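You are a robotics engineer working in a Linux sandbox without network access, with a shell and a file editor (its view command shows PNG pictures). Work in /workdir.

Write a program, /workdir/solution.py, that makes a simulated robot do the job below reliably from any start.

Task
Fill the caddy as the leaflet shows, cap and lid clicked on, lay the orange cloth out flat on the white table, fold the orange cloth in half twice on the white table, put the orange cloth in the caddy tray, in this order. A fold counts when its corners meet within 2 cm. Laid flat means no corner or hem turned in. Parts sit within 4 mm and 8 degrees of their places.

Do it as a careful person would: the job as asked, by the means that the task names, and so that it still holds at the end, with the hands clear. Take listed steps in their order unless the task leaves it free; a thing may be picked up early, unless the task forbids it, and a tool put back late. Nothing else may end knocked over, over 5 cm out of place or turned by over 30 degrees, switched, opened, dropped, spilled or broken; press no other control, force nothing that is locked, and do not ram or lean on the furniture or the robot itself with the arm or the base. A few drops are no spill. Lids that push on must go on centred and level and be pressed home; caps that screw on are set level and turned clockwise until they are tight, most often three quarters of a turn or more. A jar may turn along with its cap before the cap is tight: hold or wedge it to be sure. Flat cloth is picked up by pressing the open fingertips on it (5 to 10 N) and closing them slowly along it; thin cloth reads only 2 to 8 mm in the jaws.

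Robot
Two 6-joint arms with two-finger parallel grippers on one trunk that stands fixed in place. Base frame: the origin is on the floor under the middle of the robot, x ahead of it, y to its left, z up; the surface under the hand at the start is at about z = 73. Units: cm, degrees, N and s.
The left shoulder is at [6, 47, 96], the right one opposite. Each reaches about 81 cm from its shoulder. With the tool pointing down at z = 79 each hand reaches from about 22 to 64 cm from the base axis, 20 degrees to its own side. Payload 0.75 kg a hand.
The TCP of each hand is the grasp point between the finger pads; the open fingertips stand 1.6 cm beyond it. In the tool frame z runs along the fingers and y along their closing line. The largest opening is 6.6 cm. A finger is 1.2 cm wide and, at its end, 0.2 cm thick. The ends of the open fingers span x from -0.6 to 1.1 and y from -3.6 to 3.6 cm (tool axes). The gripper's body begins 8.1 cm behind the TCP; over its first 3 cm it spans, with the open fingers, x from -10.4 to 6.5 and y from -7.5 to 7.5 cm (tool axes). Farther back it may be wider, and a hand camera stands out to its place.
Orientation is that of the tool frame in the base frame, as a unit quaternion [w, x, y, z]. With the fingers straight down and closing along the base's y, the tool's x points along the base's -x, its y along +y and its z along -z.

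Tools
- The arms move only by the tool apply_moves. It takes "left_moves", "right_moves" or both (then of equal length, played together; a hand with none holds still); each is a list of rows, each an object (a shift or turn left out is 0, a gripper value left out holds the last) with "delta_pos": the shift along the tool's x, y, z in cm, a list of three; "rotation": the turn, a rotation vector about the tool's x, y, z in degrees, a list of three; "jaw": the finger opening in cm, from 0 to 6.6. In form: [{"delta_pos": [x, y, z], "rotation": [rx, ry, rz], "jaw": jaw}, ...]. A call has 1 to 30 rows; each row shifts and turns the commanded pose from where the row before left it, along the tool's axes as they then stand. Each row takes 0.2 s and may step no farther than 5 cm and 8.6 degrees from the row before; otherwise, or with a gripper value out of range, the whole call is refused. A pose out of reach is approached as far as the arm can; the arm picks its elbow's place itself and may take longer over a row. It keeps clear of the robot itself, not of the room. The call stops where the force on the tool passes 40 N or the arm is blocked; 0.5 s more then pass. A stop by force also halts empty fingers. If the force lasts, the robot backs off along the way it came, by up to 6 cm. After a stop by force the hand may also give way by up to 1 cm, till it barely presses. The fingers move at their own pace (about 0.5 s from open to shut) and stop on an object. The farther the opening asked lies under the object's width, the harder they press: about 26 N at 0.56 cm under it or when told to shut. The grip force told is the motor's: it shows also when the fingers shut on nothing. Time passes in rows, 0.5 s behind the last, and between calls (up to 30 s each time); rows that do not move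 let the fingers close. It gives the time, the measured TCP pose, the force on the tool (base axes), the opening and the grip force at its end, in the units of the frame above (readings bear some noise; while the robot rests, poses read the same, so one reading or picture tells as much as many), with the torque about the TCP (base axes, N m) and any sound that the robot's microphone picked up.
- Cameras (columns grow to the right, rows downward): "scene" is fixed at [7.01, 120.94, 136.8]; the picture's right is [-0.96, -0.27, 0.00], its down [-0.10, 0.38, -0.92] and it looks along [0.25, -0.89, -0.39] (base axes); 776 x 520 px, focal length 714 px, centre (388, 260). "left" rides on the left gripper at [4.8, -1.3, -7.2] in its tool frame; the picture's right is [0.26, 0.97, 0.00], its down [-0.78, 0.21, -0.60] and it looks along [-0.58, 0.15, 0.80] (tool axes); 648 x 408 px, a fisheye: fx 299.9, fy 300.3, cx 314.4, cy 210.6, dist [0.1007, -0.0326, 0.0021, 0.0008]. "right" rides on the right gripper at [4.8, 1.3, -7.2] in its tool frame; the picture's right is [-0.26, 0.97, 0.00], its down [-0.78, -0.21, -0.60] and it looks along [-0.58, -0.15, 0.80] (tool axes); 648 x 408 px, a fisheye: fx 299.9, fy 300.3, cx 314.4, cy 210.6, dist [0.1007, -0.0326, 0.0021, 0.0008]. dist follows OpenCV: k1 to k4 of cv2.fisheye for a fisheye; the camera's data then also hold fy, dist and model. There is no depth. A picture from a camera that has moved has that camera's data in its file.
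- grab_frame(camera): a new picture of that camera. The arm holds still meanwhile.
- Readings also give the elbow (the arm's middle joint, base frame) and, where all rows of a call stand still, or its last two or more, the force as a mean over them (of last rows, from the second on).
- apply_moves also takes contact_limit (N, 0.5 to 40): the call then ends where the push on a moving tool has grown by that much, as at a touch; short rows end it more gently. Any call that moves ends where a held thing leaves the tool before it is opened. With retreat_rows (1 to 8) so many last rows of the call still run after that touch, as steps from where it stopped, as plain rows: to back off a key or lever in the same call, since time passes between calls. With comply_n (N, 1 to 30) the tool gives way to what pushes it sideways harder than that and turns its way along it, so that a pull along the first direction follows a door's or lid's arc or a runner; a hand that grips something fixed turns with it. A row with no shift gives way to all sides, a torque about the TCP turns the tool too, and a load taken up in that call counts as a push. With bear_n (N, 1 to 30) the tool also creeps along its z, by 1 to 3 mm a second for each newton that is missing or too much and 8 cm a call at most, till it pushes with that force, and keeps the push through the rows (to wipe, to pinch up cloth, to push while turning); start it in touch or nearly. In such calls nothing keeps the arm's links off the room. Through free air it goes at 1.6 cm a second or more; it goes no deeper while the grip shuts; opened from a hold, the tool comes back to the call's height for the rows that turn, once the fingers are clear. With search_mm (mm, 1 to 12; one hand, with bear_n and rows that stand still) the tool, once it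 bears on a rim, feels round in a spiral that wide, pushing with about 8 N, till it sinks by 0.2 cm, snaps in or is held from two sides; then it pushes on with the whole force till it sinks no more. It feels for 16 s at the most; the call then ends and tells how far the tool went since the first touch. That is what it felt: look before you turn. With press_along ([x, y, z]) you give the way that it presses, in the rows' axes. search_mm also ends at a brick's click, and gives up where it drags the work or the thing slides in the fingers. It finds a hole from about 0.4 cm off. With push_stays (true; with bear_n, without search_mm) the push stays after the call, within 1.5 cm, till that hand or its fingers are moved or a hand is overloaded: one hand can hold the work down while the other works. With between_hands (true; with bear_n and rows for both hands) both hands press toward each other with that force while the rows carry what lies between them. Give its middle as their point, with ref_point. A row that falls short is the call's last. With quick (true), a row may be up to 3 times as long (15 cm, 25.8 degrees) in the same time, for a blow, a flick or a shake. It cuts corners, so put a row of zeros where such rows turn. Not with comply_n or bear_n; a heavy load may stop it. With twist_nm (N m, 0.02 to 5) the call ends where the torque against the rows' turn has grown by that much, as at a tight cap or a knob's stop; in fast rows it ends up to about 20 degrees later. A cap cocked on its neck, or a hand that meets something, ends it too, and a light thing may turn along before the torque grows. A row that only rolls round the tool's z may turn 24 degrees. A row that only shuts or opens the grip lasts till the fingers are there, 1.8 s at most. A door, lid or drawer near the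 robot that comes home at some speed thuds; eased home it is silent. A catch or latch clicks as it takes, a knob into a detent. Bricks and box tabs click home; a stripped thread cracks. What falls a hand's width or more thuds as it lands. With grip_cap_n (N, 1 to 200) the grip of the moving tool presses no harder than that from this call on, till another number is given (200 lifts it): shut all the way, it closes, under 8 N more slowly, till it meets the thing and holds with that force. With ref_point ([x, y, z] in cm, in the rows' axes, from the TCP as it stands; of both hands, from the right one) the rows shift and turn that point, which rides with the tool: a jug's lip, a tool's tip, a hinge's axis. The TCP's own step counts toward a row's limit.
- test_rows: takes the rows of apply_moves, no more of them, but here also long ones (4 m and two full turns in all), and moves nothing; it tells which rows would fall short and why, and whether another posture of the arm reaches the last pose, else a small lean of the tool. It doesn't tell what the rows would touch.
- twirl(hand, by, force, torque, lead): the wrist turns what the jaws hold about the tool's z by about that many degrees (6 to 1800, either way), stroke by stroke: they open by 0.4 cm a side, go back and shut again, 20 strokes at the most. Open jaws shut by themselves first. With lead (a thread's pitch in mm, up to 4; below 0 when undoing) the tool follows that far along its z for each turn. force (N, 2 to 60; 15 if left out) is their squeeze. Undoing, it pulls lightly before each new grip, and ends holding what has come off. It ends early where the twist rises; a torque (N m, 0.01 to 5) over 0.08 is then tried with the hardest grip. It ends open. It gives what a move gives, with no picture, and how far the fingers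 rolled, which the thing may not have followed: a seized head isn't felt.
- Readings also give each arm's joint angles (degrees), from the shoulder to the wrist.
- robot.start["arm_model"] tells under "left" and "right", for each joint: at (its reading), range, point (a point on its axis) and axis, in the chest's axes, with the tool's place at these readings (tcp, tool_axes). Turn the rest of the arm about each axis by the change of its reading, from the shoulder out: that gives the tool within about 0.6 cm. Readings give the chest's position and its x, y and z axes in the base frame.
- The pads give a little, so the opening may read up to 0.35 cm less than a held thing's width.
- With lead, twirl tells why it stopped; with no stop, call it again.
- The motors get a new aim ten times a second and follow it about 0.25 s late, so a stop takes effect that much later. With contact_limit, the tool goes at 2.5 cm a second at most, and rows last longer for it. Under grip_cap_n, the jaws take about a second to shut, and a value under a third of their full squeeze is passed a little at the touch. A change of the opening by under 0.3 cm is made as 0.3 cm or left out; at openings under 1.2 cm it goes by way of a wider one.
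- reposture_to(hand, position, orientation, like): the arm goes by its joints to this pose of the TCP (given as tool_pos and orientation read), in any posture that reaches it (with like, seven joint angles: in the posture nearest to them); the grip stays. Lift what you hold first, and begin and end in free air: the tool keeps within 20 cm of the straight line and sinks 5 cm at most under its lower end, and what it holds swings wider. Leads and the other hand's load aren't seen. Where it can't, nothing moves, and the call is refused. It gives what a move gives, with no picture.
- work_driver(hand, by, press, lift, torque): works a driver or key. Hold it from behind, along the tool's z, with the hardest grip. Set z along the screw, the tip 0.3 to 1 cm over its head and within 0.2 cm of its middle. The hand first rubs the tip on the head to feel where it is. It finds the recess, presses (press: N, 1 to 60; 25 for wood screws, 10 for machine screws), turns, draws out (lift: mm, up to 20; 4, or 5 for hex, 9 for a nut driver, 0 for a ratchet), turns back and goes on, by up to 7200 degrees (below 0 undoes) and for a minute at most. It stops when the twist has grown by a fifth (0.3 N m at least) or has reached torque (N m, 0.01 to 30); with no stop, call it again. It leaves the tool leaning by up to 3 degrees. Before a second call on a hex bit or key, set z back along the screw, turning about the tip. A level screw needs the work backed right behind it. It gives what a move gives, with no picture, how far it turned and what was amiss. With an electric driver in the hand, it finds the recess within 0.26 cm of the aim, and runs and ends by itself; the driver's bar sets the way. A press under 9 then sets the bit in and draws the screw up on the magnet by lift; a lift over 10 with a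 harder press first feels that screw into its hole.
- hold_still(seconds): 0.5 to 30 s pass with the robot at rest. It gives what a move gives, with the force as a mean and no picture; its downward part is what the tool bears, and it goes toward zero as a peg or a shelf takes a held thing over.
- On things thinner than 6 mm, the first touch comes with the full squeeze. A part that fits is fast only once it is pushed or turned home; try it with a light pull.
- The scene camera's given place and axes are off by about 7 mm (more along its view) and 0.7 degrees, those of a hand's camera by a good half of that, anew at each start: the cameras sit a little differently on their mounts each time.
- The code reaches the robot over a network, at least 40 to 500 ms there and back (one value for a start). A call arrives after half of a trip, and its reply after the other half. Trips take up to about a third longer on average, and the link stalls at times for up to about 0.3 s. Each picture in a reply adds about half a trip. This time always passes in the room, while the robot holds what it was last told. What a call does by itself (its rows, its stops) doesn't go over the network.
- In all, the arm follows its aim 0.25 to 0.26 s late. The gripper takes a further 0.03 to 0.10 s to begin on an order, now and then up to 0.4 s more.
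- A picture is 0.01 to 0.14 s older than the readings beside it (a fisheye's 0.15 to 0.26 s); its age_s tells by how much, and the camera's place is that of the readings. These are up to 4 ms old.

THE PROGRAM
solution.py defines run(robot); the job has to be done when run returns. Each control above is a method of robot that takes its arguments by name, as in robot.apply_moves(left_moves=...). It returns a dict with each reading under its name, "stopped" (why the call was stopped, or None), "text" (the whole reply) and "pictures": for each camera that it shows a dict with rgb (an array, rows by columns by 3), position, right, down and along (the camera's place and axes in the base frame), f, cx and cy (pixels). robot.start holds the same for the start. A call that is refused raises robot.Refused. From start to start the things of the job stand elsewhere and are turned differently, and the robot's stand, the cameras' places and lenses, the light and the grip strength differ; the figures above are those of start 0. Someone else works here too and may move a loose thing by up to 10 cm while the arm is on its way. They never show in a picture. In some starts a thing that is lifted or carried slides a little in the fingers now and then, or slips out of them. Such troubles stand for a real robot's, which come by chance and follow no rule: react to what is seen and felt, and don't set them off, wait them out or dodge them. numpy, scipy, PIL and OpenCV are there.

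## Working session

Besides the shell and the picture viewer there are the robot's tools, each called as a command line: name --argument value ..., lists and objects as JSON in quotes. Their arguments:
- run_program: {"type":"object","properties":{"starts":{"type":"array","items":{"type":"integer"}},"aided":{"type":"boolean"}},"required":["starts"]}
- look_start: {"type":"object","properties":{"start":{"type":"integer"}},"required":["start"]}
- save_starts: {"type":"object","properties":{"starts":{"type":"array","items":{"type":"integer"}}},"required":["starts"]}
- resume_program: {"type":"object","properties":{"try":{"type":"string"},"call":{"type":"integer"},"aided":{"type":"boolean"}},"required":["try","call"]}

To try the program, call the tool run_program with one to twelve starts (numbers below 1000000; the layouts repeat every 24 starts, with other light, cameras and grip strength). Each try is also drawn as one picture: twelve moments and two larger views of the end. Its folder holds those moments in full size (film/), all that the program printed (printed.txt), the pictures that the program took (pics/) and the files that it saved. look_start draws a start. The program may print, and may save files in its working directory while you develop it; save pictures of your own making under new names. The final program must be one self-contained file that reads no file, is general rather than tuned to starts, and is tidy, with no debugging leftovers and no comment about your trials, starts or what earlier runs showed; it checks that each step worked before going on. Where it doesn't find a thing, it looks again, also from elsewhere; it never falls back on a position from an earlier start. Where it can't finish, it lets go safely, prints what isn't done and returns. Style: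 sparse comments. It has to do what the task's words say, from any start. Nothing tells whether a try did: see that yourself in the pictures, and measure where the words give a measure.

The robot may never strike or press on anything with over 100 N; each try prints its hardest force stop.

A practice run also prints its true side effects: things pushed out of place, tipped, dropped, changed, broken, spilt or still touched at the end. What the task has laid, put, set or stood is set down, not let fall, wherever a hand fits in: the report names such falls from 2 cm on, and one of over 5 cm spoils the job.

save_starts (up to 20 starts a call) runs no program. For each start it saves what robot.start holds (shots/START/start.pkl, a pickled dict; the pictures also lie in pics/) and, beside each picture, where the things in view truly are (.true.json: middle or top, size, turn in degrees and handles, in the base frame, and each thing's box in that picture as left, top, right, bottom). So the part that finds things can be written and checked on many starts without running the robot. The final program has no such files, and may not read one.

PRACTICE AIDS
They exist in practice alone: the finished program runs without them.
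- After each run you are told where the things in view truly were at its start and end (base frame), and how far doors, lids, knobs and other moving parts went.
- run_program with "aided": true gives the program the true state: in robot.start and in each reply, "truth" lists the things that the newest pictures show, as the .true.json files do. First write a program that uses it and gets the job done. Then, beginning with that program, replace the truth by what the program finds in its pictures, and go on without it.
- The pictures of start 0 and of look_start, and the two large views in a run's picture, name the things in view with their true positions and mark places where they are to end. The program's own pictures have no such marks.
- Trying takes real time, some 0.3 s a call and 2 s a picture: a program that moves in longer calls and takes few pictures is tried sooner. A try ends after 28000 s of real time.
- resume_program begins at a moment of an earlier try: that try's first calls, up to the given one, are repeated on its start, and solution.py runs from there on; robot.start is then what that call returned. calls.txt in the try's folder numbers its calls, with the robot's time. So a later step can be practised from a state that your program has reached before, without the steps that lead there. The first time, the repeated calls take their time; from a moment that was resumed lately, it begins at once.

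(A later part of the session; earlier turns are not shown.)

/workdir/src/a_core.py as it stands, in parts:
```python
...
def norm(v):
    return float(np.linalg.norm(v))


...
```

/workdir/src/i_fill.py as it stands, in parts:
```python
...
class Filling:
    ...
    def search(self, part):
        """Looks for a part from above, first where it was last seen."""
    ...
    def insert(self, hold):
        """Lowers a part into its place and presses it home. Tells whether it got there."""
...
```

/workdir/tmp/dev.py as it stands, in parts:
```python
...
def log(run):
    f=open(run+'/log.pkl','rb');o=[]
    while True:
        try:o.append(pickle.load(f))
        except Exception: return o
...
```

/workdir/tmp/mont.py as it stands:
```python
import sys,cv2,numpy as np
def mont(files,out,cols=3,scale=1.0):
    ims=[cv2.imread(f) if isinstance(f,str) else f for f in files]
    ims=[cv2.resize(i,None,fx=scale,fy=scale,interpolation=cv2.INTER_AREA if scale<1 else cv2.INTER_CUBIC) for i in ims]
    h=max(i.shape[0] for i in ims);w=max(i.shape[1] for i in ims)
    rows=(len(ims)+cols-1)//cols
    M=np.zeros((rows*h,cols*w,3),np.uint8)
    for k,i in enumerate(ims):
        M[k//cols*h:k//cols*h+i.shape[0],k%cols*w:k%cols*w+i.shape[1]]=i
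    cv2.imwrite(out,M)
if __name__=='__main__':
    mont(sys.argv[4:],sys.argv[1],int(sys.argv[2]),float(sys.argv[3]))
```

```bash
cd /workdir && grep -l "LOST" runs/0[23]*/notes.txt; grep -c "held thing left" runs/0{25,26,27,29,30,33}*/notes.txt | grep -v ":0"; grep -h "NOT SEEN\|found\|relay " runs/0{29,30,33}*/notes.txt | cut -c1-100; python - <<'E'
import re,glob,numpy as np
for f in sorted(glob.glob('/workdir/runs/0[23]*/notes.txt')):
    part=None;o=[]
    for l in open(f):
        m=re.search(r'bring (\w+)',l)
        if m: part=m.group(1); first=True
        m=re.search(r'in hand ([\d.]+) \[([^\]]*)\] \[([^\]]*)\]',l)
        if m and part:
            d=np.array(m.group(2).split(),float); a=np.array(m.group(3).split(),float)
            if first and (np.linalg.norm(d)>0.45 or np.linalg.norm(a)>4): o.append('%s %s %s'%(part,d,a))
            first=False
    if o: print(f[14:26],o)
E
```

```text
runs/029_start16/notes.txt
runs/029_start17/notes.txt
runs/029_start2/notes.txt
runs/030_start4/notes.txt
runs/029_start16/notes.txt:1
runs/029_start2/notes.txt:1
runs/030_start4/notes.txt:1
runs/033_start0/notes.txt:2
runs/033_start17/notes.txt:3
runs/033_start2/notes.txt:1
runs/033_start21/notes.txt:2
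runs/033_start3/notes.txt:1
runs/033_start36/notes.txt:1
runs/033_start4/notes.txt:2
runs/033_start5/notes.txt:1
runs/033_start7/notes.txt:1
  relay lid [40.  0. 73.] [ 45.31  15.7   75.13 -38.47   6.26  -4.98]
  CADDY NOT SEEN
45   found lid [ 44.63 -37.29  73.01]
54   found lid [ 64.3  -23.5   73.01]
44   found lid [ 56.48 -26.73  73.01]
  CADDY NOT SEEN
  relay cap [32. -4. 73.] [ 36.18  15.51  75.62 -46.15   5.54  -5.77]
  CADDY NOT SEEN
  CADDY NOT SEEN
  CADDY NOT SEEN
  relay lid [40.  0. 73.] [ 44.63  15.76  75.03 -38.92   6.22  -5.03]
    raise Trouble('the %s was not found' % part.name)
<run_path>.Trouble: the tin was not found
  relay lid [32. -2. 73.] [ 36.67  14.05  75.03 -46.95   5.46  -5.85]
40   NOT SEEN lid
42   found lid [ 37.32 -10.21  73.03]
  relay lid [40.  0. 73.] [ 45.3   15.76  75.04 -38.43   6.27  -4.97]
  relay lid [40.  0. 73.] [ 44.72  16.19  74.94 -38.46   6.26  -4.98]
  relay lid [40.  0. 73.] [ 37.29  18.85  75.03 -41.91   5.95  -5.34]
029_start0/n ['brush [0.58 0.24 0.12] [-5.9 -2.   1.2]']
029_start12/ ['brush [0.73 0.28 0.23] [-6.9 -2.6  1.8]']
029_start13/ ['brush [0.82 0.28 0.14] [-7.4 -2.4  1.6]']
029_start2/n ['brush [ 0.85  0.22 -0.04] [-7.6 -1.3  1.6]']
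029_start5/n ['brush [0.64 0.36 0.11] [-6.8 -3.   1.5]']
029_start7/n ['brush [0.74 0.33 0.24] [-7.6 -2.9  1.7]']
030_start10/ ['brush [-0.2   0.01 -0.51] [ 3.6  1.  -0.4]']
030_start13/ ['brush [-0.13 -0.01 -0.49] [ 4.   1.3 -0.4]']
030_start17/ ['brush [ 0.03  0.18 -0.75] [ 4.3 -0.1 -0.4]']
030_start21/ ['brush [-0.14  0.05 -0.56] [ 4.1  1.5 -0.4]']
030_start3/n ['brush [ 0.08  0.12 -0.8 ] [-0.9 -0.2  0.1]', 'spray [0.36 0.21 1.68] [ 0.6 -0.3 -0.1]']
030_start36/ ['brush [ 0.07  0.14 -0.76] [ 4.4  0.4 -0.7]']
030_start6/n ['brush [-0.06  0.16 -0.52] [ 3.1 -0.5 -0.4]']
030_start8/n ['brush [ 0.    0.15 -0.72] [ 4.1  0.2 -0.4]']
030_start9/n ['brush [ 0.06  0.14 -0.63] [ 3.9 -0.2 -0.4]']
033_start9/n ['spray [ 0.27 -0.03  0.94] [-0.   0.3  0. ]']
```

```bash
cd /workdir && for r in 029_start16 029_start17 029_start2 030_start4; do echo == $r; grep -B7 -A3 LOST runs/$r/notes.txt | cut -c1-170 | head -14; done; grep -h -B1 -A1 "held thing left" runs/033*/notes.txt | cut -c1-130 | head -50
```

```text
== 029_start16
     close 1.00 [-0.13 -0.01 -0.03] miss [-0.31 -0.06 -0.44]
        creep [-0.27  0.01 -0.01] wanted [ 0.1  0.4  0.4  0.6 -0.6 -0. ] sag [ 0.1 -0.4 -0.5  1.1  0.5 -1.1]
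        creep [-0.09  0.15  0.01] wanted [ 0.1 -0.   0.   0.9  0.4  0. ] sag [ 0.1 -0.4 -0.5  1.1  0.2 -1.1]
     gap 4.66 [0.36 0.   2.1 ] [-0.14 -0.   -0.99]
        creep [-0.1   0.14  0.03] wanted [ 0.  -5.   0.3  1.2  4.7 -1.5] sag [ 0.1 -0.4 -0.5  1.1  0.2 -1.1]
  bring lid yaw 46.05 pitch 7.8
43 STOP stopped in row 10 (right hand): the held thing left the tool; the commanded pose is now th
43   LOST lid [ 49.43 -35.92  88.37]
45   found lid [ 44.63 -37.29  73.01]
47   pick right lid [ 45. -37.  75.  44.   6.   6.] seen [-0.03  0.03  0.52]
        creep [ 0.14 -0.25 -0.11] wanted [ 0.2  4.9  0.2  0.9 -5.1 -0.9] sag [ 0.1 -0.2 -0.1  0.6 -0.1 -0.7]
== 029_start17
48      poised [-0.08 -0.06  1.14] [ 0.2 -0.1] 4.64 []
        creep [-0.18  0.   -0.77] wanted [ 0.   0.9  0.3  0.  -1.4  0.1] sag [ 0.  -0.3 -0.3 -0.1  0.4  0.3]
49      lowered [ 0.19 -0.01  0.97] [-0.6 -0.3] 4.64 []
50 STOP stopped in row 4 (right hand): it sank and bears again, or is held from two sides; the com
50      searched [ 0.94  0.42 -1.67] [-1.3 -2.9] 4.16 ['the right tool went since the first touch: [0.65, 0.36, -2.63]']
        creep [-0.01 -0.06  0.2 ] wanted [-0.  -3.8 -0.2 -0.3  4.   0.5] sag [ 0.  -0.3 -0.3 -0.1  0.4  0.3]
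        creep [ 0.03  0.18 -0.03] wanted [ 0.8 -0.9  1.6 -3.   0.9  1.7] sag [ 0.2 -0.3 -0.3 -0.2  0.2  0.2]
52   LOST lid [ 58.2  -25.55  78.92]
54   found lid [ 64.3  -23.5   73.01]
56   pick right lid [ 64. -24.  75.   7.  14.   2.] seen [ 0.34 -0.1   0.02]
        creep [ 0.03 -0.27 -0.12] wanted [-0.2  3.6 -1.  -0.2 -2.3 -0.1] sag [-0.  -0.1 -0.3 -0.2  0.2  0.2]
== 029_start2
        creep [-0.03  0.12  0.24] wanted [ 0.1 -0.2  1.6  0.4 -0.9  0.3] sag [ 0.1 -0.8  0.2  1.1  0.1 -0.7]
     close 0.94 [0.07 0.04 0.02] miss [0.04 0.16 0.26]
        creep [0.05 0.09 0.06] wanted [-0.   0.1 -0.8  0.3  0.6 -0.4] sag [ 0.1 -0.7 -0.4  1.1  0.4 -0.6]
     gap 4.64 [0.32 0.   2.05] [-0.14 -0.   -0.99]
        creep [0.24 0.34 0.64] wanted [ 0.  -3.7  0.3  0.   3.3 -0. ] sag [ 0.1 -0.7 -0.4  1.1  0.4 -0.6]
  bring lid yaw 41.05 pitch 7.95
42 STOP stopped in row 13 (right hand): the held thing left the tool; the commanded pose is now th
42   LOST lid [ 60.63 -33.78  88.31]
44   found lid [ 56.48 -26.73  73.01]
46   pick right lid [ 57. -27.  75.   7.   8.   1.] seen [-0.02 -0.05  0.34]
        creep [-0.06 -0.3  -0.6 ] wanted [-0.4  3.9 -0.6  0.3 -3.3 -0.2] sag [-0.  -0.2 -0.2  0.7 -0.2 -0.3]
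== 030_start4
     close 0.58 [ 0.04 -0.05  0.21] miss [-0.02 -0.23 -0.23]
        creep [-0.04 -0.02  0.08] wanted [-0.2  0.4  0.1 -0.4 -0.2  0.4] sag [ 0.1 -0.2  0.  -0.6 -0.1  0.5]
     close 0.58 [ 0.01  0.01 -0.  ] miss [-0.02 -0.01  0.08]
     gap 4.2 [0.52 0.   3.45] [-0.14 -0.   -0.99]
        creep [-0.3   0.03 -0.25] wanted [-0.  -6.7 -0.2 -3.   6.6  3.5] sag [ 0.1 -0.2  0.  -0.6 -0.1  0.5]
  bring tin yaw 22.11 pitch 8.0
21 STOP stopped in row 11 (right hand): the held thing left the tool; the commanded pose is now th
21   LOST tin [ 46.46 -26.75  81.69]
Traceback (most recent call last):
  File "solution.py", line 1357, in run
    Filling(c).fill()
171 SURVEY 3 area 0.81 open 0.76 [ 31.8  16.5  73.1  51.8  14.2  74.7  49.7  -5.1  74.   33.6 -10.2  73.4] [16.9 19.4 20.2 26.8 28
178 STOP stopped in row 3 (left hand): the held thing left the tool; the commanded pose is now the 
179   Hem l 0 corner [32.3 16.6] off [ 0.8 -1.7  0.1] yaw -87 skew 0 pitch 0 op 3.45 depth 2.86 inset 2.63 level -0.01 GAP 0.88
--
273   Pinch r 0 corner [26.5 -8.1] off [0.7 0.6 0.5] yaw -2 skew 0 pitch 0 op 4.0 GAP 0.2
277 STOP stopped in row 1 (left hand): the held thing left the tool; the commanded pose is now the 
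277    taut 23.91 L [ 32.4  17.3 102.5] 0.00 R [ 32.4  -6.1 101.9] 0.20 | 
--
153 SURVEY 2 area 0.86 open 0.82 [36.7 24.3 73.1 28.7 -1.  74.2 52.9 -9.7 73.1 47.8 15.2 73.2] [14.4 25.1 25.4 25.7 26.6 37.7] sid
160 STOP stopped in row 2 (left hand): the held thing left the tool; the commanded pose is now the 
161   Hem l 0 corner [36.6 23.8] off [ 1.1 -1.2 -0.1] yaw -109 skew 0 pitch 0 op 3.5 depth 3.06 inset 2.04 level -0.28 GAP 0.22
--
259   Hem r 0 corner [32.9 -4.2] off [-0.9 -0.1  0.8] yaw 87 skew 0 pitch 0 op 3.4 depth 2.02 inset 1.41 level 0.65 GAP 0.83
263 STOP stopped in row 1 (left hand): the held thing left the tool; the commanded pose is now the 
267    taut 37.99 L [ 31.9  35.1 102.9] 0.10 R [ 31.6  -2.5 103.3] 0.19 | 
--
312   Hem r 0 corner [28.6 -5.4] off [-0.3 -0.3  0.8] yaw 86 skew 0 pitch 0 op 3.45 depth 2.22 inset 1.95 level 0.62 GAP 0.16
313 STOP stopped in row 3 (left hand): the held thing left the tool; the commanded pose is now the 
313    taut 22.35 L [29.7 20.2 82.2] 0.00 R [27.5 -4.6 81.9] 0.13 | 
--
167   Hem l 0 corner [35.1  8.2] off [ 0.6 -0.5  0.3] yaw -54 skew 0 pitch 0 op 3.4 depth 2.55 inset 1.91 level 0.2 GAP 0.2
173 STOP stopped in row 3 (right hand): the held thing left the tool; the commanded pose is now the
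174   Hem r 0 corner [ 50.8 -13.8] off [2.  1.1 0.2] yaw 126 skew 0 pitch 0 op 3.45 depth 2.91 inset 1.56 level 0.07 GAP 0.18
--
239   Hem r 0 corner [42.8 -1.4] off [ 0.9 -0.1  2.1] yaw 121 skew 10 pitch 12 op 4.9 depth 3.74 inset 1.43 level 2.0 GAP 0.18
243 STOP stopped in row 1 (right hand): the held thing left the tool; the commanded pose is now the
243    taut 24.82 L [ 36.7  18.3 103. ] 0.18 R [ 36.6  -6.8 101.8] 0.00 | 
244 STOP stopped in row 1 (right hand): the held thing left the tool; the commanded pose is now the
252 SURVEY 7 area 0.28 open 0.23 [34.1 25.9 74.  31.8 16.6 73.1 43.6 10.7 74.6 38.1 19.7 73.2] [ 7.   7.4  9.6 10.6 13.3 17.9] 
--
340 SURVEY 9 area 0.35 open 0.34 [ 50.   18.4  74.9  55.3  -2.8  73.   54.7 -12.8  74.1  44.1   8.8  73.2] [10.1 11.4 16.1 21.9 24
346 STOP stopped in row 7 (left hand): the held thing left the tool; the commanded pose is now the 
347   Pinch l 0 corner [58.1 17.9] off [ 1.6 -0.7  0.1] yaw -3 skew 0 pitch 2 op 4.0 GAP 0.19
--
216   Pinch l 0 corner [56.8 18.4] off [ 0.6 -0.9  0.4] yaw 30 skew 0 pitch 14 op 4.0 GAP 0.38
221 STOP stopped in row 8 (right hand): the held thing left the tool; the commanded pose is now the
222   Pinch r 0 corner [59.7 -6.5] off [0.9 1.4 1.4] yaw 28 skew 30 pitch 30 op 4.0 GAP 0.18
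--
274 SURVEY 7 area 0.64 open 0.54 [48.1 -3.  73.7 44.4  9.3 74.6 51.  29.1 73.1 34.9 16.3 73.2] [11.9 12.9 20.6 20.9 23.4 32.2] 
281 STOP stopped in row 7 (left hand): the held thing left the tool; the commanded pose is now the 
282   Hem l 0 corner [35.8 17.6] off [ 0.4 -1.4  0.4] yaw -61 skew 0 pitch 0 op 4.2 depth 2.53 inset 2.59 level 0.37 GAP 0.24
288   Hem r 0 corner [47.8 -4.9] off [0.1 1.1 1.7] yaw 109 skew -10 pitch 14 op 4.25 depth 3.12 inset 2.63 level 1.7 GAP 0.12
289 STOP stopped in row 4 (right hand): the held thing left the tool; the commanded pose is now the
289    taut 18.04 L [36.4 15.5 84.2] 0.16 R [45.  -2.4 84. ] 0.00 | 
--
266   Hem r 0 corner [27.4  5.6] off [0.8 1.1 0.8] yaw 61 skew 0 pitch 2 op 3.45 depth 2.85 inset 2.35 level 0.62 GAP 0.3
271 STOP stopped in row 1 (right hand): the held thing left the tool; the commanded pose is now the
271    taut 30.4 L [ 33.   29.7 103.4] 0.15 R [ 31.6  -2.5 102. ] 0.00 | 
--
252   Pinch r 1 corner [ 49.4 -46.1] off [1.2 0.9 0.9] yaw -32 skew -30 pitch 0 op 4.5 GAP 0.14
```

```bash
cd /workdir && python - <<'E'
import sys; sys.path.insert(0,'tmp')
from dev import *
for run,name,lo,hi in (('030_start4','putty tin',17,30),('029_start16','putty lid',38,46),('029_start2','putty lid',38,45),('030_start3','screen spray',0,0)):
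  print(run)
  for n,nm,kw,r,t in log('runs/'+run)[lo:hi]:
    T={t['name']:t for t in r.get('truth',[])}
    if name in T and (nm!='grab_frame' or n>hi-3): print(n,nm[:5],r.get('time'),r.get('right_tool_pos'),r.get('right_finger_gap'),r.get('right_grasp_force'),{k:v for k,v in T[name].items() if k not in('box','name','size')},r.get('heard'),len(kw.get('right_moves',[])))
E
python tmp/mr.py 3 0.9 - 030_start4:21-26
```

```text
030_start4
17 apply 32.8 [29.57, -28.38, 76.45] 6.6 0.1 {'centre': [29.4, -28.5, 74.8], 'yaw': -75.0, 'tilt': 0, 'foot_top_z': [73.0, 76.7]} None 3
19 apply 34.6 [29.62, -28.4, 76.43] 4.2 25.9 {'centre': [29.5, -28.5, 74.9], 'yaw': -75.0, 'tilt': 0, 'foot_top_z': [73.0, 76.7]} None 3
20 apply 36.4 [29.87, -28.29, 80.22] 4.2 26.3 {'centre': [29.9, -28.5, 78.6], 'yaw': -75.0, 'tilt': 1, 'foot_top_z': [76.7, 80.5]} None 6
21 apply 39.9 [47.02, -26.5, 82.88] 0.0 19.5 {'centre': [43.6, -22.4, 75.8], 'yaw': 131.0, 'tilt': 90, 'foot_top_z': [73.2, 78.4]} None 19
22 apply 42.3 [36.91, -27.88, 101.11] 6.58 0.1 {'centre': [43.6, -22.4, 75.8], 'yaw': 131.0, 'tilt': 90, 'foot_top_z': [73.2, 78.4]} None 9
24 apply 44.2 [26.41, -31.55, 101.69] 6.58 0.0 {'centre': [43.6, -22.4, 75.8], 'yaw': 131.0, 'tilt': 90, 'foot_top_z': [73.2, 78.4]} None 5
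26 apply 46.4 [27.94, -13.87, 101.3] 6.58 0.1 {'centre': [43.6, -22.4, 75.8], 'yaw': 131.0, 'tilt': 90, 'foot_top_z': [73.2, 78.4]} None 6
28 apply 49.1 [31.65, -43.46, 99.63] 6.58 0.1 {'centre': [43.6, -22.4, 75.8], 'yaw': 131.0, 'tilt': 90, 'foot_top_z': [73.2, 78.4]} None 9
29 apply 51.6 [31.59, -43.47, 99.61] 6.58 0.0 {'centre': [43.6, -22.4, 75.8], 'yaw': 131.0, 'tilt': 90, 'foot_top_z': [73.2, 78.4]} None 0
029_start16
39 apply 68.6 [33.62, -14.53, 75.01] 6.6 0.1 {'centre': [33.4, -14.6, 73.6], 'yaw': 94.0, 'tilt': 0, 'foot_top_z': [73.0, 74.3]} None 4
40 apply 70.2 [33.45, -14.66, 74.98] 6.6 0.0 {'centre': [33.4, -14.6, 73.6], 'yaw': 94.0, 'tilt': 0, 'foot_top_z': [73.0, 74.3]} None 5
41 apply 71.5 [33.36, -14.7, 74.99] 4.66 23.5 {'centre': [33.3, -14.8, 73.7], 'yaw': 94.0, 'tilt': 0, 'foot_top_z': [73.1, 74.4]} None 3
42 apply 73.1 [33.43, -14.82, 78.44] 4.66 23.5 {'centre': [33.4, -14.9, 77.2], 'yaw': 94.0, 'tilt': 0, 'foot_top_z': [76.5, 77.9]} None 5
43 apply 76.1 [49.43, -35.64, 90.05] 0.0 16.5 {'centre': [44.5, -37.1, 74.2], 'yaw': -98.0, 'tilt': 180, 'foot_top_z': [73.6, 74.9]} thud 15
44 apply 77.7 [39.53, -35.75, 101.56] 6.6 0.0 {'centre': [44.5, -37.1, 74.2], 'yaw': -98.0, 'tilt': 180, 'foot_top_z': [73.6, 74.9]} None 5
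45 grab_ None None None None {'centre': [44.5, -37.1, 74.2], 'yaw': -98.0, 'tilt': 180, 'foot_top_z': [73.6, 74.9]} None 0
029_start2
39 apply 64.5 [39.81, 3.42, 75.17] 6.61 0.0 {'centre': [40.0, 2.9, 73.6], 'yaw': -162.0, 'tilt': 0, 'foot_top_z': [73.0, 74.3]} None 7
40 apply 65.9 [39.89, 3.41, 75.17] 4.64 22.0 {'centre': [40.0, 2.9, 73.7], 'yaw': -162.0, 'tilt': 0, 'foot_top_z': [73.0, 74.3]} None 3
41 apply 67.6 [39.63, 3.14, 78.0] 4.64 22.0 {'centre': [39.8, 2.6, 76.5], 'yaw': -162.0, 'tilt': 1, 'foot_top_z': [75.8, 77.2]} None 6
42 apply 71.2 [61.31, -33.4, 90.03] 0.0 17.6 {'centre': [56.7, -26.6, 74.2], 'yaw': -178.0, 'tilt': 0, 'foot_top_z': [73.6, 74.9]} thud 16
43 apply 73.2 [51.78, -33.23, 100.57] 6.59 0.2 {'centre': [56.7, -26.6, 74.2], 'yaw': -178.0, 'tilt': 0, 'foot_top_z': [73.6, 74.9]} None 7
44 grab_ None None None None {'centre': [56.7, -26.6, 74.2], 'yaw': -178.0, 'tilt': 0, 'foot_top_z': [73.6, 74.9]} None 0
030_start3
```

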